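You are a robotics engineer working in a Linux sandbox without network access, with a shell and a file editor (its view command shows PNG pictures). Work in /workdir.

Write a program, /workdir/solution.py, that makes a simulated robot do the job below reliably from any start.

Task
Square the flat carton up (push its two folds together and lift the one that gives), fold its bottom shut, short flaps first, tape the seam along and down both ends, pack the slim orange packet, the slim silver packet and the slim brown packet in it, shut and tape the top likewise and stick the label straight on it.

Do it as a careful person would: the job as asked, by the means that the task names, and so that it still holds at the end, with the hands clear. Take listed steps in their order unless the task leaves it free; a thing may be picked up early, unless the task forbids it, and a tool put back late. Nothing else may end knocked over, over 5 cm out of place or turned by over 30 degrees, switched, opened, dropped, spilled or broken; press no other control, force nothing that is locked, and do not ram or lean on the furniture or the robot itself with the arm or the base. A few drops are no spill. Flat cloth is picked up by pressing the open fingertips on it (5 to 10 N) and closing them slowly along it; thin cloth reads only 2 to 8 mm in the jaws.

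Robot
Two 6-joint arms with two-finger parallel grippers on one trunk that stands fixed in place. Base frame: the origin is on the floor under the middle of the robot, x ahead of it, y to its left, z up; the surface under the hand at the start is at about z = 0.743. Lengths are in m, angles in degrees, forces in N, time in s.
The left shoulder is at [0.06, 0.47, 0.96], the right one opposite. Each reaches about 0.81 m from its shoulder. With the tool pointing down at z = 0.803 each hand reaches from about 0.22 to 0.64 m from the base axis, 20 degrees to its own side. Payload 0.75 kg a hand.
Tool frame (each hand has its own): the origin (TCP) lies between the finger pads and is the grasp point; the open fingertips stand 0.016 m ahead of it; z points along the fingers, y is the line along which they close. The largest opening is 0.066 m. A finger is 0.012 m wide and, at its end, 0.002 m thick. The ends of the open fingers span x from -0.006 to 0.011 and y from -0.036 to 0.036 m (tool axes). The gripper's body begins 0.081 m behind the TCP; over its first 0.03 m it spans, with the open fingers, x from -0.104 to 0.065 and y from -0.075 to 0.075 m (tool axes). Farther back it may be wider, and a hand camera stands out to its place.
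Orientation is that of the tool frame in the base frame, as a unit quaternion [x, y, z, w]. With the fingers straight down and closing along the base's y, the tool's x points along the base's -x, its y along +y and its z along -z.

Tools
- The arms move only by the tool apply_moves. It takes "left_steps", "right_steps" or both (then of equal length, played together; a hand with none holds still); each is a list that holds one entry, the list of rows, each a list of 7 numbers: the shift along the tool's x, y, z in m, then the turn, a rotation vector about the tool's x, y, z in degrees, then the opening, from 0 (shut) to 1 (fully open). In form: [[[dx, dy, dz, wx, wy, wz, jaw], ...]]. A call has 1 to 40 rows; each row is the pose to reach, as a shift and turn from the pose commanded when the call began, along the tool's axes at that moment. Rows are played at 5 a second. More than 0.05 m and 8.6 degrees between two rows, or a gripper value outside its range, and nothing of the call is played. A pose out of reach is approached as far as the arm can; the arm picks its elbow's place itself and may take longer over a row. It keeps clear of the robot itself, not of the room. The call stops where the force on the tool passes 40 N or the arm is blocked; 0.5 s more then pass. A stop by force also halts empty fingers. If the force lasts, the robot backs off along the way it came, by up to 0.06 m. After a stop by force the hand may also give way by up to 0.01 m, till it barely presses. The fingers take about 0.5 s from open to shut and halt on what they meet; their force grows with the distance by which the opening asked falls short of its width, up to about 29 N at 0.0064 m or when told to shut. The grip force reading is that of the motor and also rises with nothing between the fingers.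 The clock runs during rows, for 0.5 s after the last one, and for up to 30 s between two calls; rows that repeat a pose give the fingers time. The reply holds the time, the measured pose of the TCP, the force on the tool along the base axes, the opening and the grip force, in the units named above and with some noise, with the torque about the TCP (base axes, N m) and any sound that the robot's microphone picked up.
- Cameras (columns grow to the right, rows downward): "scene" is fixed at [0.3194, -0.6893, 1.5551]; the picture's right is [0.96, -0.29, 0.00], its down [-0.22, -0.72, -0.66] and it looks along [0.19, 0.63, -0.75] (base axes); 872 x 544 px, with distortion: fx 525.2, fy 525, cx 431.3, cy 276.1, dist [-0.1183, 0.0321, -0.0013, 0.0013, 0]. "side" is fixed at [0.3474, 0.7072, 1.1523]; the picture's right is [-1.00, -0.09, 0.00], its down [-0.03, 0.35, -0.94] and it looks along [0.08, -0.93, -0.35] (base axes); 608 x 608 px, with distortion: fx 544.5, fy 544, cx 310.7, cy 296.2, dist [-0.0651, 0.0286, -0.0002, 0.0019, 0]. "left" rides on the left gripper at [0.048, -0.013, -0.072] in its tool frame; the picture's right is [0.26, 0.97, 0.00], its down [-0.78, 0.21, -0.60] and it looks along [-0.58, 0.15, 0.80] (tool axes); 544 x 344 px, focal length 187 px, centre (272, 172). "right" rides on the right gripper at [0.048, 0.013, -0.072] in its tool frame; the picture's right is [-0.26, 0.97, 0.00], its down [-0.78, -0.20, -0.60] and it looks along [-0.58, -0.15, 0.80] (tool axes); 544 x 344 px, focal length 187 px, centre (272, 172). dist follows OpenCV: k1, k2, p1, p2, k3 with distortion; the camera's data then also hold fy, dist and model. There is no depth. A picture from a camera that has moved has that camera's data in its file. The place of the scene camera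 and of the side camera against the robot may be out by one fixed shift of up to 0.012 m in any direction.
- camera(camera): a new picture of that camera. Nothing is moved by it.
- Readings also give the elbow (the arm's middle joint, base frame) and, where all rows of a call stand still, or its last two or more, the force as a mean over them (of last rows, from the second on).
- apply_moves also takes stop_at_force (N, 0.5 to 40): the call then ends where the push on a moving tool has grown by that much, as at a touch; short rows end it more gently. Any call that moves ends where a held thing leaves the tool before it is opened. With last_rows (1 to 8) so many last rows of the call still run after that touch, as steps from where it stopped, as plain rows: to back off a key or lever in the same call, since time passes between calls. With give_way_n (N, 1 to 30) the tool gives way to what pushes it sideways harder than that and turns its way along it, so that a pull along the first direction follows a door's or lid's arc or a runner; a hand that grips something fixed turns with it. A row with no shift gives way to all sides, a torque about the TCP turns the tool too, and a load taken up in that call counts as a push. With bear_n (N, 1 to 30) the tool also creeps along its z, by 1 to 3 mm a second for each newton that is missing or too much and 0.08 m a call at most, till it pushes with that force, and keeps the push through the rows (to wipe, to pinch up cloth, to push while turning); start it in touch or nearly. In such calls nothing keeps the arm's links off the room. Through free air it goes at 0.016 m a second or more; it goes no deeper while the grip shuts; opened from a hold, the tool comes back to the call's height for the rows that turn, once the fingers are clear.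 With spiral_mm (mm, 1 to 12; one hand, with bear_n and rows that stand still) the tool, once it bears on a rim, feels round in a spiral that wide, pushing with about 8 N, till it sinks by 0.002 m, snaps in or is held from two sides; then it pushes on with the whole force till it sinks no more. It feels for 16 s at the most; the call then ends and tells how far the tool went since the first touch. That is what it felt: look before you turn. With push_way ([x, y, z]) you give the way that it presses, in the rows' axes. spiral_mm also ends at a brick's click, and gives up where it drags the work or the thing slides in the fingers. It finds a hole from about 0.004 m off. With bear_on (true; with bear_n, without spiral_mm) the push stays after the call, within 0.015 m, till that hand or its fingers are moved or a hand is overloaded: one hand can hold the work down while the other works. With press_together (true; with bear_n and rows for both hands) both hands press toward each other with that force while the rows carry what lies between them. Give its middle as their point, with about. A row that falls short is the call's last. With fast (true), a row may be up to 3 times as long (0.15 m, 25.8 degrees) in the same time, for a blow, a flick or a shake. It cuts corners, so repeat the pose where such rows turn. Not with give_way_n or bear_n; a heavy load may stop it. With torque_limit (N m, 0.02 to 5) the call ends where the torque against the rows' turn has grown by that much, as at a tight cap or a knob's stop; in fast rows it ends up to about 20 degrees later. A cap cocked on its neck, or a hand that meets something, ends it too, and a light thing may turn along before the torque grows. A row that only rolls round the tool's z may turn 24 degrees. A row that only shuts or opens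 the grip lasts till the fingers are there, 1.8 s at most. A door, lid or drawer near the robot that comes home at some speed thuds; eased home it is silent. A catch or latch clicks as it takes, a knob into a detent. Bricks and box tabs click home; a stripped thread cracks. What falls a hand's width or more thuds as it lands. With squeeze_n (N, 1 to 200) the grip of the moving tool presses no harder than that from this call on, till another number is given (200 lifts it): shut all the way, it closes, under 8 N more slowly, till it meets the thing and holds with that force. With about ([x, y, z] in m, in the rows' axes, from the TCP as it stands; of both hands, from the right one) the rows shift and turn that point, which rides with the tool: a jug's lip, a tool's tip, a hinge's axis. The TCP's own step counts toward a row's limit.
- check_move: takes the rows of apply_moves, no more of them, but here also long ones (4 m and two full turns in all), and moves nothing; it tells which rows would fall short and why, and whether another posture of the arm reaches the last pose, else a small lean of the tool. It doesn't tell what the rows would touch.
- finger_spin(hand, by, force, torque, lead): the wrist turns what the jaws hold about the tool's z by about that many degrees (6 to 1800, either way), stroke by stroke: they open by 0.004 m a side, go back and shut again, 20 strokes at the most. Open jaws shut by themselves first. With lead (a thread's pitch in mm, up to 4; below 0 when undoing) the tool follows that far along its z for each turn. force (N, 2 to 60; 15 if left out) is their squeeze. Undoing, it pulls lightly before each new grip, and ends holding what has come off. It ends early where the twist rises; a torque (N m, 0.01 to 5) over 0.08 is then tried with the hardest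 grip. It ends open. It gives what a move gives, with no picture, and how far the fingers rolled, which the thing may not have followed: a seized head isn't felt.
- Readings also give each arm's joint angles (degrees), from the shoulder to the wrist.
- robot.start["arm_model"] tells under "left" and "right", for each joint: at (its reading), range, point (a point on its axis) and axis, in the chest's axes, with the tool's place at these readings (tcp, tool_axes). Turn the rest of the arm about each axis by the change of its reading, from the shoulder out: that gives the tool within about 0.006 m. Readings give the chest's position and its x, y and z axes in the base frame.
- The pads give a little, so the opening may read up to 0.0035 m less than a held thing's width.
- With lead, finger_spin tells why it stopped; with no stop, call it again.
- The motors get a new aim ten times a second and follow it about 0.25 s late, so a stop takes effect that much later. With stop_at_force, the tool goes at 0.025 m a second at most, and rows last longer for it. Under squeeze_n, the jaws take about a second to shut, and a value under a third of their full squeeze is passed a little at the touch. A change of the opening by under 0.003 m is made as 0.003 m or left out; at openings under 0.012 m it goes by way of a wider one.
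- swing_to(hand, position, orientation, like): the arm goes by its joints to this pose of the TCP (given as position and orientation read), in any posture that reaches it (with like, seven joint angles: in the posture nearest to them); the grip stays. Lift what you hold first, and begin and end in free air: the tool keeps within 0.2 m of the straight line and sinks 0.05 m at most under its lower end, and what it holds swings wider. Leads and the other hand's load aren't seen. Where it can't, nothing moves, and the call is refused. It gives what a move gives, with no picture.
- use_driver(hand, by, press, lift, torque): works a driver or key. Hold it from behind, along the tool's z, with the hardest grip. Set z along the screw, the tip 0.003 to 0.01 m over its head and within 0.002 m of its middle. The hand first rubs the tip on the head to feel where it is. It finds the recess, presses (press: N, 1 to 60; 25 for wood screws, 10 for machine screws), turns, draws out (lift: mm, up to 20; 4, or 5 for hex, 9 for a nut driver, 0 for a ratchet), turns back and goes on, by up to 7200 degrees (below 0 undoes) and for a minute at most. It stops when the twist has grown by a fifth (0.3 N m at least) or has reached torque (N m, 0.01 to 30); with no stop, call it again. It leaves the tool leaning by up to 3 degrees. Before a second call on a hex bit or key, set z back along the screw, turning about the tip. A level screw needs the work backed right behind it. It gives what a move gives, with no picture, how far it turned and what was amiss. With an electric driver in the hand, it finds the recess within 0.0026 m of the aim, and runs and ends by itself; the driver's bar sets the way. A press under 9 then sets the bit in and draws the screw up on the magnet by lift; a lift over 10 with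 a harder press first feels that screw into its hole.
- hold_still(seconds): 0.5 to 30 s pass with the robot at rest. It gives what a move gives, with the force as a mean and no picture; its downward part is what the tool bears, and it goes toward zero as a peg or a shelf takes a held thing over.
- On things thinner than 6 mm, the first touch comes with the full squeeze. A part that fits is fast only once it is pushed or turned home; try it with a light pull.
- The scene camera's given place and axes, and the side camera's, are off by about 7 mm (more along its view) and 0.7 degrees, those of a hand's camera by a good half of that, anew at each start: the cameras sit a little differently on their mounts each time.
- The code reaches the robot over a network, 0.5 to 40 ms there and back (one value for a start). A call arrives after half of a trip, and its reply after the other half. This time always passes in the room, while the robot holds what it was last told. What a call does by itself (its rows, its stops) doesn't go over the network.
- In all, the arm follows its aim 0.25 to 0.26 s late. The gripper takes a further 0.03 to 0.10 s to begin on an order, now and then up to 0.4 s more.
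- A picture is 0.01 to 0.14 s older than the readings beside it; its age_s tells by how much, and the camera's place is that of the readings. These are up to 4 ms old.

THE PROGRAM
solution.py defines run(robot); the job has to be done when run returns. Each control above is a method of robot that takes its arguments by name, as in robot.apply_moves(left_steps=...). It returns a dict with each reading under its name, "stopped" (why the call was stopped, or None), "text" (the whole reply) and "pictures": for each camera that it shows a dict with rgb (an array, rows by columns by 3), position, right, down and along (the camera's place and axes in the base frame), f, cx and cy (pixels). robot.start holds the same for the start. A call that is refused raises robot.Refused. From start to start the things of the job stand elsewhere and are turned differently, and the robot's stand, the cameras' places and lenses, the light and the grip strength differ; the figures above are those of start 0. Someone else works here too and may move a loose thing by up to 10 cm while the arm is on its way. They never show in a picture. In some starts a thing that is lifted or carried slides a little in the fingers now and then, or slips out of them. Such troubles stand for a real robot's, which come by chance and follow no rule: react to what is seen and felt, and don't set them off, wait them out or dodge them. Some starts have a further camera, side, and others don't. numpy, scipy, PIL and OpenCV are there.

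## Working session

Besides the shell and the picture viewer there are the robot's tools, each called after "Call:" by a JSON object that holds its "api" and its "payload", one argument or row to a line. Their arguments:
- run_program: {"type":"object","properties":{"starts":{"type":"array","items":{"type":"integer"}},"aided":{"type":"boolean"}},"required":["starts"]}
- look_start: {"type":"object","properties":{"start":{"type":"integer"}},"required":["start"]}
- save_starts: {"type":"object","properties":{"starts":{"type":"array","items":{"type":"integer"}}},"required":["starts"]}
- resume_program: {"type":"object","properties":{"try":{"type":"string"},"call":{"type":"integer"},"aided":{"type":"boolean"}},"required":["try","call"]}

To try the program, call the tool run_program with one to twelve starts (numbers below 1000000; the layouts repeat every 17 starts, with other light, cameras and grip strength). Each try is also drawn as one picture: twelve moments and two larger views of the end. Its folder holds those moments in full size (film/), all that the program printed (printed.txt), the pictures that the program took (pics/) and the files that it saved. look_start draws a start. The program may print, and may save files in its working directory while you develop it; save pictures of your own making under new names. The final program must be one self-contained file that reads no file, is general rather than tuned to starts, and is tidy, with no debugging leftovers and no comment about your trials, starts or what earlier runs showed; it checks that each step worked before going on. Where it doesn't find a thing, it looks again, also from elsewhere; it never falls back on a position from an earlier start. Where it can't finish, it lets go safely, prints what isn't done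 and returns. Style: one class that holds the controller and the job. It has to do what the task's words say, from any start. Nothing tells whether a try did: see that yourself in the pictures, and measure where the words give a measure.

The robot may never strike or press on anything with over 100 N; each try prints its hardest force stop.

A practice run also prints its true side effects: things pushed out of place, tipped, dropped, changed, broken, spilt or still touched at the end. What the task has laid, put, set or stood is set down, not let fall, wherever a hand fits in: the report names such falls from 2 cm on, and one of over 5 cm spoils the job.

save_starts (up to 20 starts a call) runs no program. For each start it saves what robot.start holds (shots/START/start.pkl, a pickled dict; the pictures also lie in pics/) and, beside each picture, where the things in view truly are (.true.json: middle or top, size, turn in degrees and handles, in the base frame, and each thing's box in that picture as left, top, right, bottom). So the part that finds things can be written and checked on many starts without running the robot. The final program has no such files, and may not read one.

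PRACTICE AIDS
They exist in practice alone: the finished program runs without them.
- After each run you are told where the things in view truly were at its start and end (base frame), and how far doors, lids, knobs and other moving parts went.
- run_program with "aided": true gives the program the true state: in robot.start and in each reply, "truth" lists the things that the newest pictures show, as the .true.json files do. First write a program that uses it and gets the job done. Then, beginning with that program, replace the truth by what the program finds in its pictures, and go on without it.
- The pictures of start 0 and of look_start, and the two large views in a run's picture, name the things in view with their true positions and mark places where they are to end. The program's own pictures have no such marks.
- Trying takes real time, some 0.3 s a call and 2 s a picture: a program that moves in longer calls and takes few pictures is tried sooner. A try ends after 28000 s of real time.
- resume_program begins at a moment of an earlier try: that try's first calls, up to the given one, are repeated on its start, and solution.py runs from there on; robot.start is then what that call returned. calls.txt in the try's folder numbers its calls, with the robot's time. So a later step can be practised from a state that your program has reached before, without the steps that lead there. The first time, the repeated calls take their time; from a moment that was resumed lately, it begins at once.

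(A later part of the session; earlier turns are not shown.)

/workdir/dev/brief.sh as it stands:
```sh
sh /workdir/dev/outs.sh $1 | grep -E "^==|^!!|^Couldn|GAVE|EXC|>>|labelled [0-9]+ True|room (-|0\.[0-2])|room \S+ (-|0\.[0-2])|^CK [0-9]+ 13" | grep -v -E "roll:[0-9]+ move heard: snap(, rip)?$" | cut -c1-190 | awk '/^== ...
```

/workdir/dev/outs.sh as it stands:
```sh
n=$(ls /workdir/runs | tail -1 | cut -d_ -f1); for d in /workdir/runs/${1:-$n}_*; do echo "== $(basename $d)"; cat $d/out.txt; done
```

```bash
cd /workdir/dev; sed -n 355,925p sol.py
```

```text
        self.flaps_up = 4       # how many of its upper flaps stand
        self.spot = None        # where both hands can work on the box
        self.clearing = None    # where there is room to turn it over
        self.gun = None         # where the tape gun lies
        self.gun_shape = GUN    # how it looks, by the face that is up
        self.gun_home = None    # where it lay at first
        self.gun_ready = None   # where the arm can lift it level
        self.hold = None        # the right tool in the gun's frame, while it holds the gun
        self.packet = None      # where the packet lies that is being packed
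        self.label = None       # where the label lies on its feeder

    # ------------------------------------------------------------ moving

    def call(self, control, **arguments):
        reply = self.reading if self.room else getattr(self.robot, control)(**arguments)
        if "left_position" in reply:
            self.reading = reply
        return reply

    def joints(self, hand):
        return np.delete(self.reading[hand + "_joint angles"], 2)

    def width(self, hand):
        return self.reading[hand + "_gripper_width"]

    def tool(self, hand):
        """Where a tool truly is."""
        return self.goal(hand) if self.room else tool_pose(hand, self.joints(hand) + self.zero_error[hand])

    def tip(self, hand, finger=0):
        return at(self.tool(hand), FINGERTIP + finger * OPENING / 2 * Y)

    def goal(self, hand):
        return tool_pose(hand, self.target[hand])

    def lag(self):
        """How far the two hands together are held back from their goals."""
        return sum(gap(self.tool(hand), self.goal(hand))[0] for hand in HANDS)

    def take_over(self):
        """Go on from where the arms stand, as at the start and after a stop."""
        for hand in HANDS:
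            self.ordered[hand] = pose(self.reading[hand + "_position"],
                                      Rotation.from_quat(self.reading[hand + "_orientation"]).as_matrix())
        self.relax()

    def relax(self):
        """Drop the goals and pushes, and take the present postures for the goals."""
        for hand in HANDS:
            self.target[hand] = self.joints(hand) + self.zero_error[hand]
            self.trend[hand], self.trim[hand] = np.zeros(6), np.zeros(6)
            self.push[hand], self.pushing[hand] = np.zeros(3), np.zeros(3)

    def anchor(self):
        """Tell the robot the hands' poses outright, so that the rows count from poses that are known."""
        for hand in HANDS:
            tool = self.order(hand, self.target[hand])
            self.call("swing_to", hand=hand, position=tool[:3, 3].tolist(), like=self.reading[hand + "_joint angles"],
                      orientation=Rotation.from_matrix(tool[:3, :3]).as_quat().tolist())
            self.ordered[hand] = tool

    def room_at(self, hand, joints):
        """How far an arm is from its limits and from obstacles: ample from 1 on, none under 0."""
        read, body = joints - self.zero_error[hand], at(tool_pose(hand, joints), HAND_BODY)
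        return min(*(np.minimum(read - JOINT_MIN, JOINT_MAX - read) / JOINT_SPARE),
                   *((np.abs(at(inverse(frame), body)) - half).max(axis=1).min() / 0.015
                     for frame, half in self.obstacles.values()))

    def solve(self, hand, tool):
        joints = arm_joints(hand, tool)
        if self.room and joints is None:
            self.room[hand] = -99
            return self.target[hand]
        self.require(joints is not None and self.room_at(hand, joints) > -0.3, f"the {hand} hand can't get there")
        return joints

    def require(self, condition, trouble):
        if not (condition or self.room):
            raise RuntimeError(trouble)

    def rehearse(self, step, options, *arguments):
        """Go through a step in thought with each option; gives the best for each hand, and the room they leave."""
        rooms = {hand: [] for hand in HANDS}
        for option in options:
            twin = copy.copy(self)
            vars(twin).update({name: copy.copy(value) for name, value in vars(self).items() if name != "robot"})
            twin.room = dict.fromkeys(HANDS, 1.0)
            step.__func__(twin, *arguments, dict.fromkeys(HANDS, option))
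            for hand in HANDS:
                rooms[hand].append(round(twin.room[hand], 1))
            if all(max(room) >= 1 for room in rooms.values()):
                break
        return {hand: options[np.argmax(rooms[hand])] for hand in HANDS}, min(map(max, rooms.values()))

    def perform(self, step, options, *arguments):
        choice, room = self.rehearse(step, options, *arguments)
        self.require(room > -0.25, "the work is out of reach")
        step(*arguments, choice)

    def order(self, hand, joints):
        """The pose to command so that an arm comes to these joints despite sag, friction and its push."""
        self.trend[hand] = np.clip(self.trend[hand] + (joints - self.target[hand]) / 0.15, -1, 1)
        self.target[hand] = joints
        missing = self.push[hand] - self.pushing[hand]
        self.pushing[hand] = self.pushing[hand] + unit(missing) * min(2.5, np.linalg.norm(missing))
        tool, points, axes = arm_chain(hand, joints)
        levers = [points[2] - points[1], points[3] - points[2], 0.2 * tool[:3, 2], -0.1 * tool[:3, 0]]
        sag = np.sum(SAG_PER_LEVER * (axes @ np.cross(levers, -Z).T), axis=1)
        give = YIELD_PER_NM * (np.cross(axes, tool[:3, 3] - points) @ self.pushing[hand])
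        lead = FRICTION_LAG * self.trend[hand] + self.trim[hand] + give - sag
        return tool_pose(hand, np.clip(joints - self.zero_error[hand] + lead, JOINT_MIN, JOINT_MAX))

    def play(self, paths, **options):
        """Run equally long lists of joint angles, one row for each."""
        if self.room:
            for hand, path in paths.items():
                stride = np.abs(np.diff([self.target[hand], *path], axis=0)).max()
                self.room[hand] = min(self.room[hand], (45 - stride) / 25, *(self.room_at(hand, q) for q in path))
                self.target[hand] = path[-1]
            return
        rows = [{hand: self.ordered[hand] for hand in paths}]
        for joints in zip(*paths.values()):
            last, new = rows[-1], {hand: self.order(hand, q) for hand, q in zip(paths, joints)}
            parts = int(np.max([np.divide(gap(last[hand], new[hand]), (0.048, 8.4)) for hand in paths])) + 1
            rows += [{hand: blend(last[hand], new[hand], (k + 1) / parts) for hand in paths} for k in range(parts)]
        for first in range(1, len(rows), 40):
            batch, steps = rows[first:first + 40], {}
            for hand in paths:
                relative = [inverse(self.ordered[hand]) @ row[hand] for row in batch]
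                steps[hand + "_steps"] = [[np.r_[step[:3, 3], rotation_vector(step), self.jaw[hand]].tolist()
                                           for step in relative]]
            reply = self.call("apply_moves", **steps, **options)
            if reply["stopped"]:
                self.take_over()
                if "left the tool" in reply["stopped"]:
                    self.jaw["right" if "right hand" in reply["stopped"] else "left"] = 1.0
                raise RuntimeError(reply["stopped"])
            self.ordered.update(batch[-1])
            self.require("out of reach" not in reply["text"], "a pose was out of reach")

    def move(self, speed=0.1, about=np.zeros(3), wary=False, **tools):
        """Take the hands together along straight lines through a pose, or equally many poses, each.

        A wary move is given up at a touch.
        """
        ways = {hand: [self.goal(hand), *np.reshape(poses, (-1, 4, 4))] @ pose(about) for hand, poses in tools.items()}
        paths = {hand: [] for hand in tools}
        for k in range(1, len(next(iter(ways.values())))):
            rows = int(np.max([np.divide(gap(way[k - 1], way[k]), (0.2 * speed, 6)) for way in ways.values()])) + 1
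            for hand, way in ways.items():
                paths[hand] += [self.solve(hand, blend(way[k - 1], way[k], (row + 1) / rows) @ pose(-about))
                                for row in range(rows)]
        self.play(paths, **({"stop_at_force": 13} if wary else {}))

    def travel(self, speed=0.2, **tools):
        """Move through free air: the tool point goes straight while the wrist joints turn evenly."""
        ends = {hand: self.solve(hand, tool) for hand, tool in tools.items()}
        rows = 1 + int(max(max(gap(self.goal(hand), tools[hand])[0] / (0.2 * speed),
                               np.abs(ends[hand] - self.target[hand]).max() / 6.5) for hand in tools))
        paths = {}
        for hand in tools:
            self.trim[hand] = np.zeros(6)
            paths[hand] = np.linspace(self.target[hand], ends[hand], rows + 1)[1:]
            places = np.linspace(self.goal(hand)[:3, 3], tools[hand][:3, 3], rows + 1)[1:]
            for joints, place in zip(paths[hand], places):
                for _ in range(4):
                    tool, points, axes = arm_chain(hand, joints)
                    slope = np.cross(axes[:3], tool[:3, 3] - points[:3])
                    joints[:3] += np.degrees(np.linalg.solve(slope @ slope.T + 1e-3 * np.eye(3),
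                                                             slope @ (place - tool[:3, 3])))
        self.play(paths)

    def press(self, **forces):
        """Let the hands push with these forces where they stand."""
        self.push.update(forces)
        rows = 1 + int(max(np.linalg.norm(force - self.pushing[hand]) for hand, force in forces.items()) / 2.5)
        self.play({hand: [self.target[hand]] * rows for hand in forces})

    def settle(self, *hands):
        """Trim away what the readings show to be left between free hands and their goals."""
        for _ in range(3):
            off = [hand for hand in hands if gap(self.tool(hand), self.goal(hand))[0] > 0.0012]
            for hand in off:
                error = self.target[hand] - self.joints(hand) - self.zero_error[hand]
                self.trim[hand] = self.trim[hand] + np.clip(np.where(np.abs(error) > 0.06, 0.8 * error, 0), -1, 1)
                self.trend[hand] = np.where(np.abs(error) > 0.1, np.sign(error), self.trend[hand])
            if off:
                self.play({hand: [self.target[hand]] for hand in off})

    def grip(self, hand, opening, squeeze=200):
        self.jaw[hand] = min(opening / OPENING, 1.0)
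        self.play({hand: [self.target[hand]] * 2}, squeeze_n=squeeze)

    def wait(self, seconds):
        self.call("hold_still", seconds=seconds)

    def rise(self, height, hands=HANDS):
        """Stop pushing and take the hands up to a height over the table, drawing them in if need be."""
        tools = {}
        for hand in hands:
            self.push[hand] = np.zeros(3)
            raised = shift(z=max(0.0, self.table + height - self.goal(hand)[2, 3])) @ self.goal(hand)
            inward = unit((SHOULDER[hand] - raised[:3, 3]) * (1, 1, 0))
            options = [pose(inward * draw) @ raised for draw in (0, 0.03, 0.06, 0.1)]
            options += [pose(option[:3, 3], aim(-Z - 0.4 * inward, inward)) for option in options]
            joints = [arm_joints(hand, tool) for tool in options]
            tools[hand] = options[np.argmax([-99 if q is None else min(self.room_at(hand, q), 0.5) for q in joints])]
        self.travel(speed=0.15, **tools)

    def stand_by(self, point, height, hands=HANDS):
        """Put the open hands to both sides of a point, at a height over the table, looking at it."""
        tools = {}
        for hand in hands:
            self.jaw[hand] = 1.0
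            place = np.array([0.36, np.clip(point[1], -0.12, 0.1) + 0.26 * SIDE[hand], self.table + height])
            tools[hand] = pose(place, aim(point - place, -Z) @ turn(Y, 10))
        self.travel(**tools)

    def lift(self, hand, *tools):
        """Lift what a hand holds through some poses, and remember the way back."""
        self.way_back[hand] = [shift(z=0.001) @ self.goal(hand)]
        for tool in tools:
            self.move(**{hand: tool})
            self.way_back[hand].insert(0, tool)

    def let_go(self, hand):
        self.press(**{hand: 0 * Z})
        self.grip(hand, self.width(hand) + 0.03)
        self.way_back.pop(hand, None)
        self.move(**{hand: shift(z=0.04) @ self.goal(hand) @ shift(z=-0.02)})
        self.rise(0.18, [hand])

    def set_down(self, hand):
        """Put what a hand has lifted back where it was taken from."""
        self.travel(**{hand: self.way_back[hand][0]})
        self.move(**{hand: self.way_back[hand]})
        self.let_go(hand)

    def recover(self):
        """After a mishap: let go, draw back, and put back what the hands carry."""
        self.obstacles.pop("box", None)
        self.way_back = {hand: way for hand, way in self.way_back.items()
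                         if self.jaw[hand] == 0 and self.width(hand) > 0.012}
        self.relax()
        self.press(left=0 * Z, right=0 * Z)
        if "right" not in self.way_back:
            self.grip("right", self.width("right") + 0.015)
        self.rise(0.27)
        self.stand_by(np.array([0.42, 0, self.table]), 0.33, [hand for hand in HANDS if hand not in self.way_back])
        self.anchor()
        for hand in list(self.way_back):
            self.set_down(hand)

    # ------------------------------------------------------------ seeing

    def look(self, *names):
        return [self.digest(name, self.call("camera", camera=name)["pictures"][name]) for name in names]

    def look_from(self, hand, place, point):
        """Take a hand to a place, in the posture that suits it best, for a picture of a point."""
        def ease(tool):
            joints = arm_joints(hand, tool)
            return -99 if joints is None else (min(self.room_at(hand, joints), 1)
                                               - np.abs(joints - self.target[hand]).max() / 400)

        self.jaw[hand] = 1.0
        self.travel(**{hand: max((pose(place, aim(point - place, (1, 2, 0)) @ turn(Z, roll) @ turn(Y, 5))
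                                  for roll in range(0, 360, 20)), key=ease)})
        self.wait(0.5)
        return self.look(hand)

    def view_table(self, hand):
        """Pictures of a hand's own part of the table."""
        aside, views = (0, 0.07, -0.05)[self.tries % 3] * SIDE[hand], []
        for x, y, ahead in LOOKOUTS[hand]:
            place = np.array([x, y + aside, self.table + 0.3])
            views += self.look_from(hand, place, (x + ahead, y - 0.03, self.table))
        return views + self.look("scene")

    def eye(self, view):
        """The true pose of the camera that took a picture."""
        name, stated = view["name"], view["stated"]
        if name in HANDS:
            stated = tool_pose(name, view["joints"] + self.zero_error[name]) @ view["on_tool"]
        return stated @ nudge(self.mount_error[name])

    def digest(self, name, picture):
< truncated lines 288-301 >
...distortPoints(grid.reshape(-1, 1, 2), np.eye(3), view["dist"]).reshape(grid.shape)
        rays = unit(np.dstack([straight, np.ones(grid.shape[:2])]))
        balls = np.vstack([arm_balls(hand, self.joints(hand) + self.zero_error[hand], self.width(hand))
                           for hand in HANDS])
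        centres = at(inverse(self.eye(view)), balls[:, :3])
        covered = (rays @ centres.T > np.sqrt(np.abs(np.sum(centres**2, axis=1) - balls[:, 3]**2))).any(axis=2)
        grey = (np.abs(view["tint"]).max(axis=2) < 0.2) & (rgb[..., 1] < 115)
        view["robot"] = grey & (cv2.resize(covered.astype(np.uint8), (columns, rows)) > 0)
        ground = project(view, self.eye(view), TABLE_TOP[None])
        tints, lights = sample(view["tint"], ground).sum(axis=2), sample(rgb, ground)[..., 0]
        bare = (np.abs(tints) < 0.06) & (lights > 90)
        view["table tint"], view["table light"] = np.median([0, *tints[bare]]), np.median([150, *lights[bare]])
        return view

    def balance(self, views, flat):
        """Learn a camera's colour cast from the flat carton in its pictures, and take it out of them."""
        middle = at(flat, [block(np.linspace(-0.09, 0.26, 12), np.linspace(-0.1, 0.1, 8), (0.01,))])
        tints = np.vstack([sample(view["tint"], project(view, self.eye(view), middle))[0] for view in views])
        cast = np.median([BOARD_TINT, *tints[tints.sum(axis=1) > 0.22]], axis=0) - BOARD_TINT
        self.cast[views[0]["name"]] += cast
        for view in views:
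            view["tint"] -= cast

    def overlook(self, corners, views, colour):
        """Take a known body out of the search for a colour."""
        for view in views:
            pixels = project(view, self.eye(view), corners)
            if np.abs(pixels).max() < 5000:
                cv2.fillConvexPoly(colour_map(view, colour), cv2.convexHull(pixels.astype(np.int32)), -0.4)

    def search(self, shape, frame, views, xs, ys, yaws, margin=0.012):
        """Try a shape at level shifts and turns from a frame; give the best place and its score, up to 1."""
        shifts = block(xs, ys, (0,))
        best = (-1.0, frame)
        for yaw in yaws:
            turned = pose(frame[:3, 3], turn(Z, yaw) @ frame)
            scores = np.mean([likeness(view, self.eye(view), shape, turned, shifts, margin) for view in views], axis=0)
            if scores.max() > best[0]:
                best = (scores.max(), pose(shifts[scores.argmax()]) @ turned)
        return best[1], best[0]

    def pinpoint(self, shape, frame, views, reach, yaws):
        """Search for a small thing within reach of a frame and fit it to its edges."""
        shifts = np.arange(-reach, reach, 0.006)
        frame, score = self.search(shape, frame, views, shifts, shifts, yaws, 0.006)
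        return self.fit(shape, frame, views, ON_THE_LEVEL, (0.01, 0.005, 0.003))[0], score

    def fit(self, shape, frame, views, spread, reaches=(0.02, 0.01, 0.005)):
        """Refine a shape's pose on its edges; spread is its doubt in mm and degrees along its own axes.

        Gives the pose and the number of edge points that agree with it.
        """
        eyes, change, spread = [self.eye(view) for view in views], np.zeros(6), np.array(spread, float)
        for reach in reaches:
            matches = [edge_matches(view, eye, shape, frame @ nudge(change * spread), reach)
                       for view, eye in zip(views, eyes)]

            def residuals(trial):
                moved = frame @ nudge(trial * spread)
                return np.hstack([misfit(view, eye, moved, match) for view, eye, match in zip(views, eyes, matches)]
                                 + [trial / 2] * 16)

            change = least_squares(residuals, change, loss="cauchy", f_scale=200 * reach, max_nfev=15).x
        return frame @ nudge(change * spread), int(np.sum(np.abs(residuals(change)[:-96]) < 2))

    def adjust(self, flat, views):
        """Fit the errors of the arms and cameras, and the flat carton's pose, to pictures of that carton."""
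        moved = np.zeros(6)
        unknowns = [(moved, (30, 30, 30, 0, 0, 10))]
        unknowns += [(self.zero_error[hand], (1.5, 1, 1, 4, 3, 4)) for hand in HANDS]
        unknowns += [(error, (4, 4, 6, 0.4, 0.4, 0.4) if name in HANDS else (9, 9, 12, 0.7, 0.7, 0.7))
                     for name, error in self.mount_error.items()]
        ends = np.cumsum([len(spread) for _, spread in unknowns])

        def residuals(trial):
            for (values, spread), part in zip(unknowns, np.split(trial, ends[:-1])):
                values[:] = part * spread
            return np.hstack([misfit(view, self.eye(view), flat @ nudge(moved), match)
                              for view, match in zip(views, matches)] + [trial / 4] * 36)

        solution = np.zeros(ends[-1])
        for reach in (0.06, 0.04, 0.02, 0.01, 0.004):
            matches = [edge_matches(view, self.eye(view), FLAT_FLAPS, flat @ nudge(moved), reach) for view in views]
            solution = least_squares(residuals, solution, loss="cauchy", f_scale=150 * reach, max_nfev=12).x
            left_over = np.abs(residuals(solution)[:-36 * ends[-1]])
        return flat @ nudge(moved), np.mean(left_over < 1)

    # ------------------------------------------------------------ the flat carton

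    def survey_poses(self, hand, middle):
        """Ten unlike postures from which a hand's camera sees a point of the table."""
        options = []
        for *offset, roll in itertools.product((-0.17, -0.07, 0.03), (-0.1, 0.04, 0.18, 0.3), (0.17, 0.29),
                                               range(0, 360, 30)):
            offset = np.multiply(offset, (1, SIDE[hand], 1))
            tool = pose(middle + offset, aim(-offset, X) @ turn(Z, roll) @ turn(Y, 10))
            joints = arm_joints(hand, tool)
            if joints is not None and tool[0, 3] > 0.26 and tool[1, 3] * SIDE[hand] > -0.15 \
                    and np.all(np.abs(joints - (30, 10, 100, 0, 65, 0)) < (60, 55, 55, 125, 45, 140)):
                options.append(joints)
        chosen, weights = [self.target[hand]], (2, 2, 2, 1, 2, 0.7)
        for _ in range(10):
            chosen.append(max(options, key=lambda q: np.linalg.norm((q - chosen) * weights, axis=1).min()))
        route = [chosen.pop(0)]
        while chosen:
            route.append(chosen.pop(np.abs(route[-1] - chosen).max(axis=1).argmin()))
        return [tool_pose(hand, joints) for joints in route[1:]]

    def park(self, y):
        self.jaw = {hand: 1.0 for hand in HANDS}
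        self.travel(**{hand: pose((0.26, y * SIDE[hand], 1.0), aim(-Z, -X)) for hand in HANDS})

    def sight_flat(self):
        """The flat carton's rough frame, and the fixed cameras' views of it with the arms drawn in and spread."""
        def sighting(cast):
            return self.search(FLAT_SHEET, pose((0.43, 0, 0.74), turn(Z, -85)),
                               [{**view, "tint": view["tint"] + cast} for view in views["scene"]],
                               np.arange(-0.2, 0.2, 0.012), np.arange(-0.35, 0.35, 0.012), range(-50, 51, 5))

        views = {name: [] for name in self.fixed_cameras}
        for y in (0.18, 0.67):
            self.park(y)
            for name in views:
                views[name] += self.look(name)
        flat, score = max(map(sighting, (0, -0.07, 0.07)), key=lambda found: found[1])
        self.require(score > 0.3, "the flat carton isn't in sight")
        for name in views:
            self.balance(views[name], flat)
        return self.fit(FLAT_FLAPS, flat, views["scene"], ON_THE_LEVEL)[0], sum(views.values(), [])

    def survey(self):
        """Look at the flat carton from many postures, to learn its place and the robot's own errors."""
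        before, views = self.sight_flat()
        self.anchor()
        self.table = before[2, 3]
        for hand in HANDS:
            round_trip = []
            for tool in self.survey_poses(hand, at(before, 0.085 * X)):
                self.travel(**{hand: tool})
                self.wait(0.5)
                round_trip += self.look(hand)
            self.balance(round_trip, before)
            views += round_trip
            self.park(0.4)
        after, more = self.sight_flat()
        self.flat, agreement = self.adjust(before, views + more)
        self.table = self.flat[2, 3]
        x, y = np.clip(at(self.flat, 0.085 * X)[:2], (0.41, -0.17), (0.425, -0.08))
        self.spot = pose((x, -0.08, self.table), turn(Z, -25))
        self.clearing = pose((x, y - 0.01, self.table), turn(Z, -4))
        self.require(gap(before, after)[0] < 0.008 and agreement > 0.7, "the pictures of the carton disagree")

    def find_lying(self, skews):
        """Find the lying carton again, and which of these angles its walls have; gives how far it moved."""
        if self.room:
            return 0.0
        views, known = self.look(*HANDS, "scene"), self.flat
        tries = [(*self.search(lying_tube(skew), known, views, NEARBY, NEARBY, range(-24, 25, 6)), skew)
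                 for skew in skews]
        frame, score, skew = max(tries, key=lambda found: found[1])
        self.require(score > 0.15, "the carton isn't in sight")
        if skew < 10:
            self.flat, self.skew = self.fit(FLAT_FLAPS, frame, views, ON_THE_LEVEL)[0], skew
        else:
            tries = [(*self.fit(lying_tube(near), frame, views, ON_THE_LEVEL), near)
                     for near in range(skew - 9, skew + 10, 3)]
            self.flat, _, self.skew = max(tries, key=lambda found: found[1])
        return gap(known, self.flat)[0]

    def check_lying(self):
        self.rise(0.2)
        self.stand_by(at(self.flat, (0.06, 0, 0.03)), 0.25)
        self.find_lying([2, 20, 35, 50, 65, 80, 95])
        return self.skew

    def fold_tip(self, x, z, lean, back, finger=0):
        """A fingertip in the lying carton's cross-section; the hand leans along x, and back to the robot."""
        return tip_at(self.flat, (x, -0.025, z), turn(X, back) @ aim((-sin(lean), 0, -cos(lean)), -Y), finger)

    def draw_near(self, leans):
        """Press both hands' fingertips on the flat carton and slide it to the middle of the table."""
        middle = pose((0.42, 0, self.table), turn(Z, -75))

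        def hands(shares, z):
            tools = {hand: [] for hand in HANDS}
            for share, (hand, x) in itertools.product(shares, (("left", -0.03), ("right", 0.18))):
                point = at(blend(self.flat, middle, share), (x, -0.08, z))
                ahead, lean = unit((point - SHOULDER[hand]) * (1, 1, 0)), np.interp(share, (0, 1), (leans[hand], 10))
                tools[hand].append(tip_at(np.eye(4), point, aim(sin(lean) * ahead - cos(lean) * Z, -ahead)))
            return tools

        self.jaw = {hand: 0.0 for hand in HANDS}
        self.travel(**{hand: tools[0] for hand, tools in hands([0], 0.09).items()})
        self.require(self.find_lying([2]) < 0.03, "the carton was moved")
        self.move(**hands([0], 0.008))
        self.press(left=-6 * Z, right=-6 * Z)
        self.move(speed=0.06, **hands(np.linspace(0, 1, 12), 0.008))
        self.press(left=0 * Z, right=0 * Z)
        self.flat = middle

    def open_up(self, back):
        """Push the two folds together and lift the one that gives."""
        height, force = ((0.0095, 20), (0.0085, 23), (0.011, 25), (0.0095, 27))[self.tries % 4]

        def hands(out, *angles, up=0.0):
            return {"left": [self.fold_tip(-0.121 - out, 0.0015 + up, -30, back["left"])] * len(angles),
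                    "right": [self.fold_tip(0.121 + out + 0.17 * cos(angle),
                                            height + up - angle / 10000 + 0.17 * sin(angle),
                                            18 + angle / 5, back["right"], -1) for angle in angles]}

        def squeeze(newtons):
            return {"left": newtons * (self.flat[:3, 0] - 0.15 * Z), "right": -newtons * self.flat[:3, 0]}

        self.jaw = {"left": 0.0, "right": 1.0}
        self.travel(**{hand: tools[0] for hand, tools in hands(0.01, 0, up=0.085).items()})
        self.require(self.find_lying([2]) < 0.012, "the carton was moved")
        self.move(**hands(0.01, 0))
        self.move(**hands(0.001, 0))
        self.settle(*HANDS)
        self.press(**squeeze(force - 5))
        self.push = squeeze(force)
        self.move(speed=0.02, **hands(0, 3, 6, 9))
        self.push = squeeze(8)
        self.move(speed=0.04, **hands(0, 15, 20, 25, 30))
        wall = self.tip("right", -1) - self.tip("left") - 0.242 * self.flat[:3, 0]
        self.push = squeeze(4)
        if abs(np.linalg.norm(wall) - 0.173) < 0.009 and wall[2] > 0.04:
            self.move(speed=0.06, **hands(0, *range(35, 81, 5)))
            self.wait(3)
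            self.push = squeeze(1)
            self.move(speed=0.06, **hands(0, 70, 60, 50, 40, 30))
        self.push = squeeze(0)
        self.move(**{hand: pose(0.03 * Z - 0.015 * SIDE[hand] * self.flat[:3, 0]) @ self.goal(hand) for hand in HANDS})

    def square_up(self, back):
        """Bend the walls well past square and hold them there, so that they spring back to square."""
        slide, along = 0.05, self.flat[:3, 0]

        def left(x, z, lean=30):
            return self.fold_tip(x - 0.122, z, -lean, back["left"])

        def hook(x, angle):
            return self.fold_tip(x + 0.123 + 0.156 * cos(angle), 0.003 + 0.156 * sin(angle), 22, back["right"], -1)

        def top(angle):
            return self.fold_tip(slide + 0.06 + 0.173 * cos(angle), 0.003 + 0.173 * sin(angle), 13, back["right"], 1)

        start = min(self.skew - 8, 75)
        self.jaw = {"left": 0.0, "right": 1.0}
        self.travel(left=left(-0.02, 0.1), right=shift(z=0.06) @ hook(0.03, start))
        self.require(self.find_lying([self.skew]) < 0.015, "the carton was moved")
        self.move(left=left(-0.008, 0.002), right=hook(0.018, start))
        self.push = {"left": 3 * along, "right": -3 * along}
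        shares = np.linspace(0, 1, 8)
        self.move(speed=0.06, left=[left(slide * share, 0.002, 30 + 5 * share) for share in shares],
                  right=[hook(slide * share, start + (84 - start) * share) for share in shares])
        self.move(right=top(84))
        self.press(left=0 * Z, right=-4 * along - 12 * Z)
        self.travel(left=left(slide - 0.03, 0.08, 35))
        self.stand_by(self.flat[:3, 3] + 0.08 * Y, 0.22, ["left"])
        self.move(speed=0.06, right=[top(angle) for angle in range(90, 136, 5)])
        self.wait(9)
        self.push["right"] = -4 * Z
        self.move(speed=0.06, right=[top(angle) for angle in range(130, 84, -5)])
        self.push["right"] = 0 * Z
        self.move(speed=0.06, right=pose(0.05 * along + 0.04 * Z) @ self.goal("right"))

    # ------------------------------------------------------------ moving the box

    def search_box(self, frame, flaps_up, views, reach, yaw):
        shape, shifts = standing_box(frame[2, 3] - self.table, flaps_up), np.arange(-reach, reach, 0.01)
```

```bash
cd /workdir/dev; sh brief.sh 071 14
```

```text
== 071_start17
   >> 219 tape_seam:1222 travel heard: thud
   >> 219 tape_seam:1222 travel stopped in row 27 (right hand): the held thing left the tool; the commanded pose is now the measured one
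!! 219 ['seal:1460', 'tape_seam:1222', 'travel:525'] c 0.461,-0.019,0.869 y151 t90 w90 b92,90,87,88 t0,-0,0,6
Couldn't shut and tape the bottom: stopped in row 27 (right hand): the held thing left the tool; the commanded pose is now the measured one
!! 253 ['seal:1449', 'bring_gun:1197', 'turn_gun_over:1182', 'grasp_gun:1160', 'find_gun:1133'] c 0.463,-0.019,0.869 y151 t90 w90 b92,90,53,54 t0,-0,0,1
Couldn't shut and tape the bottom: the tape gun isn't in sight
!! 287 ['seal:1449', 'bring_gun:1197', 'turn_gun_over:1182', 'grasp_gun:1160', 'find_gun:1133'] c 0.463,-0.019,0.869 y151 t90 w90 b92,90,53,54 t0,-0,0,1
Couldn't shut and tape the bottom: the tape gun isn't in sight
!! 321 ['seal:1449', 'bring_gun:1197', 'turn_gun_over:1182', 'grasp_gun:1160', 'find_gun:1133'] c 0.463,-0.019,0.869 y151 t90 w90 b92,90,53,54 t0,-0,0,1
Couldn't shut and tape the bottom: the tape gun isn't in sight
!! 355 ['seal:1449', 'bring_gun:1197', 'turn_gun_over:1182', 'grasp_gun:1160', 'find_gun:1133'] c 0.463,-0.019,0.869 y151 t90 w90 b92,90,53,54 t0,-0,0,1
Couldn't shut and tape the bottom: the tape gun isn't in sight
== 071_start19
CK 647 13:seal t 1012.6 c 0.454,-0.002,0.791 y-26 t90 w89 b90,90,90,90 t90,90,90,90
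  labelled 738 True score 0.87 true 5,-40,52 0
== 071_start20
  > pack brown 0 [(0.03, 0, 28), (0, 0, 20)] l@1294 obst room -0.3 1.0
CK 655 13:seal t 997.7 c 0.458,-0.010,0.795 y-25 t90 w89 b90,90,90,90 t90,90,90,90
  labelled 745 True score 0.72 true 3,-39,52 0
== 071_start27
CK 655 13:seal t 1014.6 c 0.448,-0.006,0.789 y-25 t90 w90 b90,90,90,90 t90,90,90,90
  labelled 745 True score 0.80 true -0,-38,52 0
== 071_start28
   >> 363 pack:1296 move stopped in row 6 (left hand): the force on the tool changed by as much as was asked; the commanded pose now lies on the row's line, as far along as the tool got
!! 363 ['pack_packet:1489', 'pack:1296', 'move:507'] c 0.442,-0.007,0.795 y-25 t90 w89 b91,91,90,90 t-0,0,0,1
Couldn't pack the orange packet: stopped in row 6 (left hand): the force on the tool changed by as much as was asked; the commanded pose now lies on the row's line, as far along as the tool 
  > pack brown 0 [(0.03, 0, 24), (0, 0, 20)] l@1296 obst room -0.5 1.0
   >> 542 lift:577 move stopped in row 5 (left hand): the held thing left the tool; the commanded pose is now the measured one
!! 542 ['pack_packet:1489', 'pack:1299', 'lift:577', 'move:507'] c 0.442,-0.007,0.795 y-25 t90 w89 b90,90,90,90 t-0,0,0,1
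Couldn't pack the brown packet: stopped in row 5 (left hand): the held thing left the tool; the commanded pose is now the measured one
CK 739 13:seal t 1101.5 c 0.445,-0.011,0.795 y-26 t90 w89 b90,90,90,90 t90,90,90,90
  labelled 827 True score 0.75 true 1,-40,52 0
== 071_start29
!! 334 ['right_box:1472'] c 0.432,-0.037,0.799 y-4 t90 w90 b91,91,90,90 t0,-0,-0,1
Couldn't turn the box over: the box is still upside down
!! 361 ['right_box:1471', 'turn_over:997'] c 0.420,-0.053,0.975 y176 t99 w90 b91,90,90,90 t0,-0,2,3
Couldn't turn the box over: the box slipped from the hands
   >> 365 stand_by:571 travel heard: thud
  > pack brown 0 [(0.03, 0, 24), (0, 0, 20)] l@1296 obst room -0.8 1.0
CK 710 13:seal t 1100.8 c 0.387,-0.168,0.799 y153 t90 w89 b90,90,90,90 t90,90,90,90
  labelled 798 True score 0.86 true 2,-36,52 1
== 071_start30
   >> 578 lift:577 move stopped in row 5 (right hand): the held thing left the tool; the commanded pose is now the measured one
!! 578 ['seal:1459', 'take_gun:1206', 'lift:577', 'move:507'] c 0.458,-0.006,0.784 y-27 t90 w88 b90,90,90,90 t90,90,87,90
Couldn't shut and tape the top: stopped in row 5 (right hand): the held thing left the tool; the commanded pose is now the measured one
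CK 714 13:seal t 1094.0 c 0.466,-0.002,0.784 y-30 t90 w88 b90,90,90,90 t90,90,90,90
  labelled 805 True score 0.62 true 3,-35,52 0
== 071_start32
CK 647 13:seal t 1013.1 c 0.471,-0.008,0.785 y-27 t90 w89 b90,90,90,90 t90,90,90,90
  labelled 737 True score 0.95 true 9,-37,52 1
```

```bash
cd /workdir/dev; sed -n 925,1275p sol.py
```

```text
        shape, shifts = standing_box(frame[2, 3] - self.table, flaps_up), np.arange(-reach, reach, 0.01)
        frame, score = self.search(shape, frame, views, shifts, shifts, range(-yaw, yaw + 1, 6))
        return self.fit(shape, frame, views, ON_THE_LEVEL)[0], score

    def find_box(self):
        """Find the standing carton again; gives how far it moved."""
        if self.room:
            return 0.0
        known, doubt = self.box, (0.25, 78) if self.tries else (0.13, 30)
        frame, score = self.search_box(known, self.flaps_up, self.look(*HANDS, "scene"), *doubt)
        self.require(score > 0.1, "the box isn't in sight")
        self.box = frame
        return gap(known, frame)[0]

    def stands(self):
        """Step back and see whether the carton stands on end or lies."""
        self.rise(0.33)
        self.stand_by(self.spot[:3, 3] + 0.1 * Z, 0.33)
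        views = self.look(*HANDS, "scene")
        self.box, standing = self.search_box(self.spot @ shift(z=RIM), 4, views, 0.2, 84)
        self.flat, lying = self.search(lying_tube(self.skew), self.flat, views, NEARBY, NEARBY, range(-60, 61, 6))
        return standing > lying

    def bottom_up(self):
        """Step back and see whether the box shows its taped bottom or its open top."""
        self.view_box()
        top = pose((*self.box[:2, 3], self.table + RIM + HINGE), self.box)
        taped = self.tape_marks(top, self.look(*HANDS, "scene")).mean() > 0.5
        self.box[2, 3], self.flaps_up = (self.table + RIM, 0) if taped else (self.table + TAPED, 4)
        return taped

    def view_box(self, hands=HANDS):
        """Step back and find the box."""
        height = self.box[2, 3] - self.table + RIM + 0.05
        self.rise(height, hands)
        self.stand_by(self.box[:3, 3], height, hands)
        self.find_box()

    def ready_box(self):
        """Have the box where both hands can work on it."""
        self.view_box()
        if self.flaps_up and (np.linalg.norm((self.box - self.spot)[:2, 3]) > 0.018 or gap(self.box, self.spot)[1] > 5):
            self.perform(self.place_box, FLAP_GRIPS)
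            self.view_box()

    def turn_over(self, grips):
        """Press the box between the open hands, slide it to the clearing and set it down on its taped bottom.

        A grip is a hand's tilt last and first, and its spin on the wall. The fingertips carry only when nearly level.
        """
        frames = [self.box] + [self.clearing @ shift(z=height) @ turn(Y, -angle) for height, angle in
                               ((RIM, 0), (RIM + 0.07, 0), (RIM + 0.07, 90), (0.15, 180), (0.075, 180), (0.05, 180))]

        def clamp(stages, out, up=0.0):
            tools = {hand: [] for hand in HANDS}
            for stage, (hand, (last, first, spin)) in itertools.product(stages, grips.items()):
                leg = min(int(stage), len(frames) - 2)
                frame = shift(z=up) @ blend(frames[leg], frames[leg + 1], stage - leg)
                tilt = np.interp(stage, range(len(frames)), (first, 10, 0, 0, 0, -last, -last - 12))
                axes = turn(Y, spin) @ aim((0, -SIDE[hand] * cos(tilt), -sin(tilt)), Z)
                tools[hand].append(tip_at(frame, SIDE[hand] * (HALF_WIDTH + out) * Y, axes))
            return tools

        self.jaw = {hand: 1.0 for hand in HANDS}
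        self.travel(**{hand: tools[0] for hand, tools in clamp([0], 0.05, 0.07).items()})
        self.require(self.find_box() < 0.018, "the box was moved")
        self.move(**clamp([0], 0.02))
        self.move(speed=0.05, **clamp([0], 0))
        for stage, frame in enumerate(frames):
            self.push = {hand: -SIDE[hand] * 13 * frame[:3, 1] + Z for hand in HANDS}
            self.move(**clamp(np.linspace(stage - 1, stage, 9) if stage else [0] * 7, 0))
            span = np.linalg.norm(self.tip("left") - self.tip("right"))
            self.require(span > 2 * HALF_WIDTH - 0.015, "the box slipped from the hands")
        self.press(left=0 * Z, right=0 * Z)
        self.box, self.flaps_up = self.clearing @ shift(z=TAPED), 4
        self.move(**clamp([len(frames) - 1], 0.03, 0.01))

    def lead_by_flap(self, frames, find, grip):
        """Pinch a long flap with the right hand, lead the carton through some frames and let it go."""
        lean, spin, along = grip["right"]

        def pinch(frame, out):
            return frame @ pose((along, 0.0015 - HALF_WIDTH, RIM - 0.012 + out),
                                aim((sin(lean), 0, -cos(lean)), X) @ turn(Z, spin))

        self.jaw["right"] = 0.7
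        self.travel(right=shift(z=0.04) @ pinch(frames[0], 0.04))
        self.require(find() < 0.015, "the carton was moved")
        self.move(right=[pinch(frames[0], 0.04), pinch(frames[0], 0)])
        self.grip("right", 0, 20)
        self.move(right=[pinch(frame, 0) for frame in frames])
        self.box = frames[-1]
        self.grip("right", 0.045)
        self.move(right=pinch(self.box, 0.06))

    def to_spot(self, frame):
        there = pose((*self.spot[:2, 3], frame[2, 3]), self.spot)
        return [frame, *(shift(z=0.002) @ blend(frame, there, share) for share in np.linspace(0, 1, 16)), there]

    def stand_up(self, grip):
        """Tip the lying carton onto its far end and slide it round to the work spot, bottom up."""
        lying = self.flat @ pose((HALF_WIDTH * cos(self.skew), 0, HALF_WIDTH), aim(-Y, -X))
        standing = pose((self.spot[0, 3], min(lying[1, 3], -0.12), self.table + RIM), turn(Z, 40))
        frames = [blend(lying, standing, share) for share in np.linspace(0, 1, 15)]
        for frame in frames:
            frame[2, 3] = self.table + np.abs(frame[2, :3]) @ (HALF_LENGTH, HALF_WIDTH, RIM) + 0.008
        frames[:2] = [lying @ shift(0, -HALF_WIDTH, RIM) @ turn(X, 10) @ shift(0, HALF_WIDTH, -RIM)]
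        self.lead_by_flap(frames + self.to_spot(standing), lambda: self.find_lying([self.skew]), grip)

    def place_box(self, grip):
        self.lead_by_flap(self.to_spot(self.box), self.find_box, grip)

    # ------------------------------------------------------------ the flaps

    def top(self):
        """The frame of the seam's middle."""
        return self.box @ shift(z=HINGE)

    def short_tip(self, hand, angle, extra, up=0.0, off=0.002):
        """Shut fingertips on a short flap: the left hand has the near one, the right hand the far one.

        They push off centre, the way that squares the carton up.
        """
        end, stages = -SIDE[hand], (0, 45, 90, 120, 150)
        radii, leans, rolls = {"left": ((0.072, 0.063, 0.052, 0.045, 0.045), (30, 26, 18, 12, 5), (-15,) * 5),
                               "right": ((0.066, 0.059, 0.051, 0.045, 0.045), (-5, -5, 15, 18, 18),
                                         (30, 22, 19, 19, 19))}[hand]
        radius, lean, roll = (np.interp(angle, stages, values) for values in (radii, leans, rolls))
        if hand == "right":
            off += np.interp(angle, (0, 30 + extra), (0.011 + extra / 2000, 0.001))
            lean += 300 * up
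        point = (end * (0.122 - radius * sin(angle) + off * cos(angle)),
                 end * np.interp(angle, (10, 70), (0.02, 0.013)), radius * cos(angle) + off * sin(angle) - 0.004 + up)
        return tip_at(self.top(), point, turn(X, roll) @ turn(Y, -lean - extra) @ aim(-Z, -end * Y))

    def fold_short_flaps(self, leans):
        """Bend both short flaps deep into the box and hold them, so that they spring back to level."""
        def bend(start, end, newtons):
            self.push = {hand: newtons * self.box[:3, :3] @ (SIDE[hand] * cos(end), 0, -sin(end)) for hand in HANDS}
            self.move(speed=0.08, **{hand: [self.short_tip(hand, angle, extra) for angle in np.linspace(start, end, 5)]
                                     for hand in HANDS})

        extra = leans["right"]
        self.jaw = {hand: 0.0 for hand in HANDS}
        self.travel(**{hand: self.short_tip(hand, 0, extra, 0.05, 0.018) for hand in HANDS})
        self.require(self.find_box() < 0.015, "the box was moved")
        self.move(**{hand: self.short_tip(hand, 0, extra, off=0.016) for hand in HANDS})
        for angle in range(0, 150, 30):
            bend(angle, angle + 30, 4)
            self.require(self.lag() < 0.06, "the short flaps catch on the long ones")
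        self.wait(10)
        bend(150, 110, 1)
        bend(110, 70, 0)
        self.move(**{hand: self.short_tip(hand, 45, extra, 0.075) for hand in HANDS})
        self.flaps_up = 2

    def seam_tip(self, hand, y, z, roll, lean, finger=0):
        axes = turn(X, -SIDE[hand] * roll) @ aim((sin(lean), 0, -cos(lean)), -X)
        return tip_at(self.top(), (-0.04, SIDE[hand] * y, z), axes, finger)

    def spread_long_flaps(self):
        """Bend the long flaps outward a little, out of the short ones' way."""
        def hands(*points):
            return {hand: [self.seam_tip(hand, y, z, 22, 15) for y, z in points] for hand in HANDS}

        self.jaw = {hand: 0.0 for hand in HANDS}
        self.travel(**{hand: tools[0] for hand, tools in hands((0.06, 0.115)).items()})
        self.require(self.find_box() < 0.015, "the box was moved")
        self.move(**hands((0.06, 0.1), (0.06, 0.068), (0.105, 0.062)))
        self.wait(2)
        self.move(**hands((0.065, 0.068), (0.065, 0.115)))

    def fold_long_flaps(self, extra):
        """Fold both long flaps down; the left hand then opens over the seam and holds the two."""
        rolls, leans = {"left": (40, 15), "right": (50, 45)}, {"left": 35, "right": extra["right"]}

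        def tool(hand, angle, radius=None, off=0.003):
            radius = radius or np.interp(angle, (45, 90), (0.068, 0.055))
            return self.seam_tip(hand, 0.087 - radius * sin(angle) + off * cos(angle),
                                 radius * cos(angle) + off * sin(angle), np.interp(angle, (0, 90), rolls[hand]),
                                 leans[hand])

        self.jaw = {hand: 0.0 for hand in HANDS}
        self.travel(**{hand: tool(hand, 0, 0.12, 0.05) for hand in HANDS})
        self.require(self.find_box() < 0.025, "the box was moved")
        self.move(**{hand: tool(hand, 0, off=0.02) for hand in HANDS})
        for end in range(15, 91, 15):
            self.push = {hand: -4 * self.box[:3, :3] @ (0, SIDE[hand] * cos(end), sin(end)) for hand in HANDS}
            self.move(speed=0.08, **{hand: [tool(hand, angle) for angle in range(end - 15, end + 1, 5)]
                                     for hand in HANDS})
            self.require(self.lag() < 0.05, "the long flaps catch on the short ones")
        self.move(speed=0.04, left=self.seam_tip("left", 0.04, 0.003, 12, 35))
        self.jaw["left"] = 1.0
        self.move(speed=0.06, left=self.seam_tip("left", 0.035, 0.003, 12, 35, 1))
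        self.push["left"] = -10 * Z
        self.move(left=[self.seam_tip("left", 0.035, 0.003, roll, 35, 1) for roll in (9, 6, 3, 0, 0)])
        self.push["right"] = 0 * Z
        self.move(right=self.seam_tip("right", 0.15, 0.06, 45, leans["right"]))
        self.flaps_up = 0

    # ------------------------------------------------------------ the tape

    def find_gun(self, views, reach, yaws, shapes):
        """Find the tape gun on the table, within reach of where it is thought to be; gives how far off that was."""
        known, shifts = self.gun, np.arange(-reach, reach, 0.008)
        frame, _, self.gun_shape = max(((*self.search(shape[:2], known, views, shifts, shifts, yaws, 0.007), shape)
                                        for shape in shapes), key=lambda found: found[1])
        frame, support = self.fit(self.gun_shape, frame, views, ON_THE_LEVEL, (0.01, 0.005, 0.003))
        self.require(support > 30, "the tape gun isn't in sight")
        self.lay_gun(frame)
        return gap(known, frame)[0]

    def lay_gun(self, frame):
        self.gun = frame
        self.obstacles["tape roll"] = (frame @ shift(0.094, 0.027), np.array([0.05, 0.05, 0.035]))

    def measure_hold(self):
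        """See how the gun hangs in the fingers."""
        if self.room:
            return
        self.require(self.width("right") > 0.012, "the tape gun slipped from the fingers")
        views, gun = self.look(*HANDS, "scene"), self.tool("right") @ inverse(self.hold)
        gun, support = max((self.fit(GUN, gun @ turn(Y, sag), views, (10, 1, 6, 2, 12, 3), (0.012, 0.006, 0.003))
                            for sag in (0, -8, 8, -18)), key=lambda found: found[1])
        self.require(support > 20, "the tape gun hangs amiss")
        self.hold = inverse(gun) @ self.tool("right")

    @staticmethod
    def gun_hold(x, roll, lean, spin):
        """The tool in the gun's frame, at a point of its handle."""
        return shift(x) @ turn(X, roll) @ aim((sin(lean), 0, -cos(lean)), cos(spin) * X)

    def grasp_gun(self, *grip):
        self.hold, self.jaw["right"] = self.gun_hold(*grip), 0.8
        self.travel(right=shift(z=0.14) @ self.gun @ self.hold @ shift(z=-0.04))
        self.require(self.room or self.find_gun(self.look("right", "scene"), 0.12, range(-30, 31, 6),
                                                [self.gun_shape]) < 0.025, "the tape gun was moved")
        self.move(right=[shift(z=0.04) @ self.gun @ self.hold, self.gun @ self.hold])
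        self.settle("right")
        self.grip("right", 0)
        self.require(0.015 < self.width("right") < 0.035, "the fingers missed the gun's handle")
        del self.obstacles["tape roll"]
        if self.gun_home is None:
            self.gun_home = self.gun

    def slide_gun(self, goal, grip):
        """Take the gun by its handle and slide it over the table."""
        x, roll, lean, spin = grip["right"]
        self.grasp_gun(x, roll, lean, spin)
        self.move(speed=0.08, right=[blend(self.gun, goal, share) @ self.gun_hold(x, roll * (1 - share), lean, spin)
                                     for share in np.linspace(0, 1, 9)])
        self.lay_gun(goal)
        self.let_go("right")

    def turn_gun_over(self, grip):
        """Lift the gun by its handle's end till it hangs, and lay it down on its other face, nose first."""
        x, roll, lean, spin = grip["right"]
        self.grasp_gun(x, roll, lean, spin)
        place = self.gun_ready[:3, 3] + 0.31 * Z
        self.move(right=[shift(z=0.05) @ self.goal("right"), pose(place, self.gun) @ self.gun_hold(0, 0, 0, spin)])
        self.travel(right=pose(place, self.gun_ready) @ self.gun_hold(0, 0, 0, spin + 180))
        arc = [(0.18, 0.29), *((0.2 - 0.31 * sin(angle), 0.275 * cos(angle) - 0.023) for angle in range(10, 86, 15))]
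        self.move(speed=0.08, right=[shift(z=z) @ self.gun_ready @ self.gun_hold(x, 0, 35, spin + 180) for x, z in arc])
        self.let_go("right")

    def bring_gun(self, goal):
        """Look for the gun and see to it that it lies at a goal, the right way up."""
        for _ in range(2):
            self.gun = pose((0.48, -0.38, self.table + GUN_HEIGHT))
            self.find_gun(self.view_table("right"), 0.3, range(0, 360, 8), [GUN, GUN_UPSIDE_DOWN])
            if self.gun_shape is GUN:
                break
            self.perform(self.turn_gun_over, [grip for grip in GUN_GRIPS if grip[0]])
        self.require(self.gun_shape is GUN, "the tape gun lies upside down")
        if np.any(np.greater(gap(self.gun, goal), (0.02, 10))):
            self.perform(self.slide_gun, GUN_GRIPS, goal)

    def take_gun(self):
        """Lift the gun level: the hand leans so far that the handle's end lies against it."""
        self.grasp_gun(0, 0, 35, 0)
        self.hold, self.push["right"] = self.gun_hold(0, 0, GUN_SAG, 0), 3 * Z
        self.lift("right", *(shift(z=height) @ self.gun @ self.hold for height in (0.03, 0.28)))
        self.measure_hold()

    def gun_at(self, x, z, pitch):
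        """The tool pose that has the gun's roller at a point in the seam's plane."""
        return self.top() @ pose((x, 0, z), aim(-Y, (cos(pitch), 0, -sin(pitch)))) @ pose(-ROLLER) @ self.hold

    def roll(self, *stations):
        """Lead the roller through stations: x, z, the gun's pitch, and the push along x and z."""
        for x, z, pitch, ahead, up in stations:
            self.push["right"] = (3 + up) * Z + ahead * self.box[:3, 0]
            self.move(speed=0.08, about=at(inverse(self.hold), ROLLER), right=[self.gun_at(x, z, pitch)] * 3)

    def tape_seam(self, pitch):
        """Run one strip up the far wall, along the seam and down the near wall, and cut it."""
        low = pitch["right"]
        self.travel(right=shift(-0.03, -0.17, 0.02) @ self.gun_at(0.17, 0, 80))
        self.move(right=shift(y=-0.09) @ self.gun_at(0.17, 0, 80))
        self.roll((0.16, -0.045, 80, 0, 0))
        self.measure_hold()
        self.roll((0.135, -0.045, 80, 0, 0), (0.113, -0.045, 80, -6, 0), (0.115, -0.008, 80, -6, 0),
                  (0.128, -0.002, 80, 0, 0), (0.13, 0.018, 80, 0, 1), (0.112, 0.02, 80, 0, 0))
        self.measure_hold()
        self.roll((0.115, 0.014, 80, 0, -6), (0.06, 0.014, 80, 0, -6))
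        self.push["left"] = 0 * Z
        self.move(left=[self.seam_tip("left", 0.035, 0.02, 0, 35, 1)] * 4)
        self.jaw["left"] = 0.0
        self.move(left=self.seam_tip("left", 0.065, 0.02, 32, 22))
        self.push["left"] = -10 * Z
        self.move(left=[self.seam_tip("left", 0.065, 0.002, 32, 22)] * 4)
        self.roll((-0.1, 0.014, 50, 0, -7), (-0.12, 0.014, 45, 0, -7), (-0.13, 0.016, 30, 0, 0),
                  (-0.143, 0.01, low + 3, 0, 0))
        self.measure_hold()
        self.roll((-0.142, -0.006, low, 0, 0), (-0.133, -0.006, low, 4, 0),
                  *((-0.127, z, low, 7, 0) for z in (-0.006, -0.02, -0.04)))
        self.roll(*((-0.118, -0.025, tilt, 7, 0) for tilt in (32, 42, 52)), (-0.23, -0.02, 50, 0, 0))
        self.travel(right=shift(0, -0.16, 0.08) @ self.goal("right"))

    def tape_marks(self, top, views):
        """For points up the near wall, along the seam and down the far wall: whether a view shows tape there."""
        depths = np.arange(-0.03, -0.002, 0.006)
        marks = []
        for points, normal in ((block((-HALF_LENGTH,), (0,), depths), -X),
                               (block(np.linspace(-0.114, 0.114, 39), (0,), (0.002,)), Z),
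                               (block((HALF_LENGTH,), (0,), depths[::-1]), X)):
            marks.append(np.zeros(len(points), bool))
            for view, side in itertools.product(views, (-Y, Y)):
                eye, rows = self.eye(view), at(top, [points + 0.01 * side, points + 0.042 * side])
                on, beside = sample(view["tint"], project(view, eye, rows)).sum(axis=2)
                facing = unit(at(inverse(top), eye[:3, 3]) - points) @ normal > 0.2
                marks[-1] |= facing & (beside > 0.4) & (on > beside + 0.08)
        return np.hstack(marks)

    def is_taped(self):
        """Look at the seam from its sides and from beyond both its ends; gives whether the tape has no gap."""
        self.view_box()
        views, top = self.look(*HANDS, "scene"), self.top()
        for hand, side in SIDE.items():
            views += self.look_from(hand, at(top, (-side * 0.195, side * 0.11, 0.08)), at(top, (-side * 0.1, 0, -0.02)))
        marks = self.tape_marks(top, views + self.look("scene"))
        return np.all(marks[:-1] | marks[1:])

    # ------------------------------------------------------------ the packets

    def find_packet(self, colour, views, reach, yaws):
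        """Find a packet on the table, within reach of where it is thought to be; gives how far off that was."""
        feeder, half = self.obstacles["feeder"]
        self.overlook(at(feeder, block(*zip(-half, half))), views, colour)
        known = self.packet
        self.packet, score = self.pinpoint([(PACKET, colour)], known, views, reach, yaws)
```

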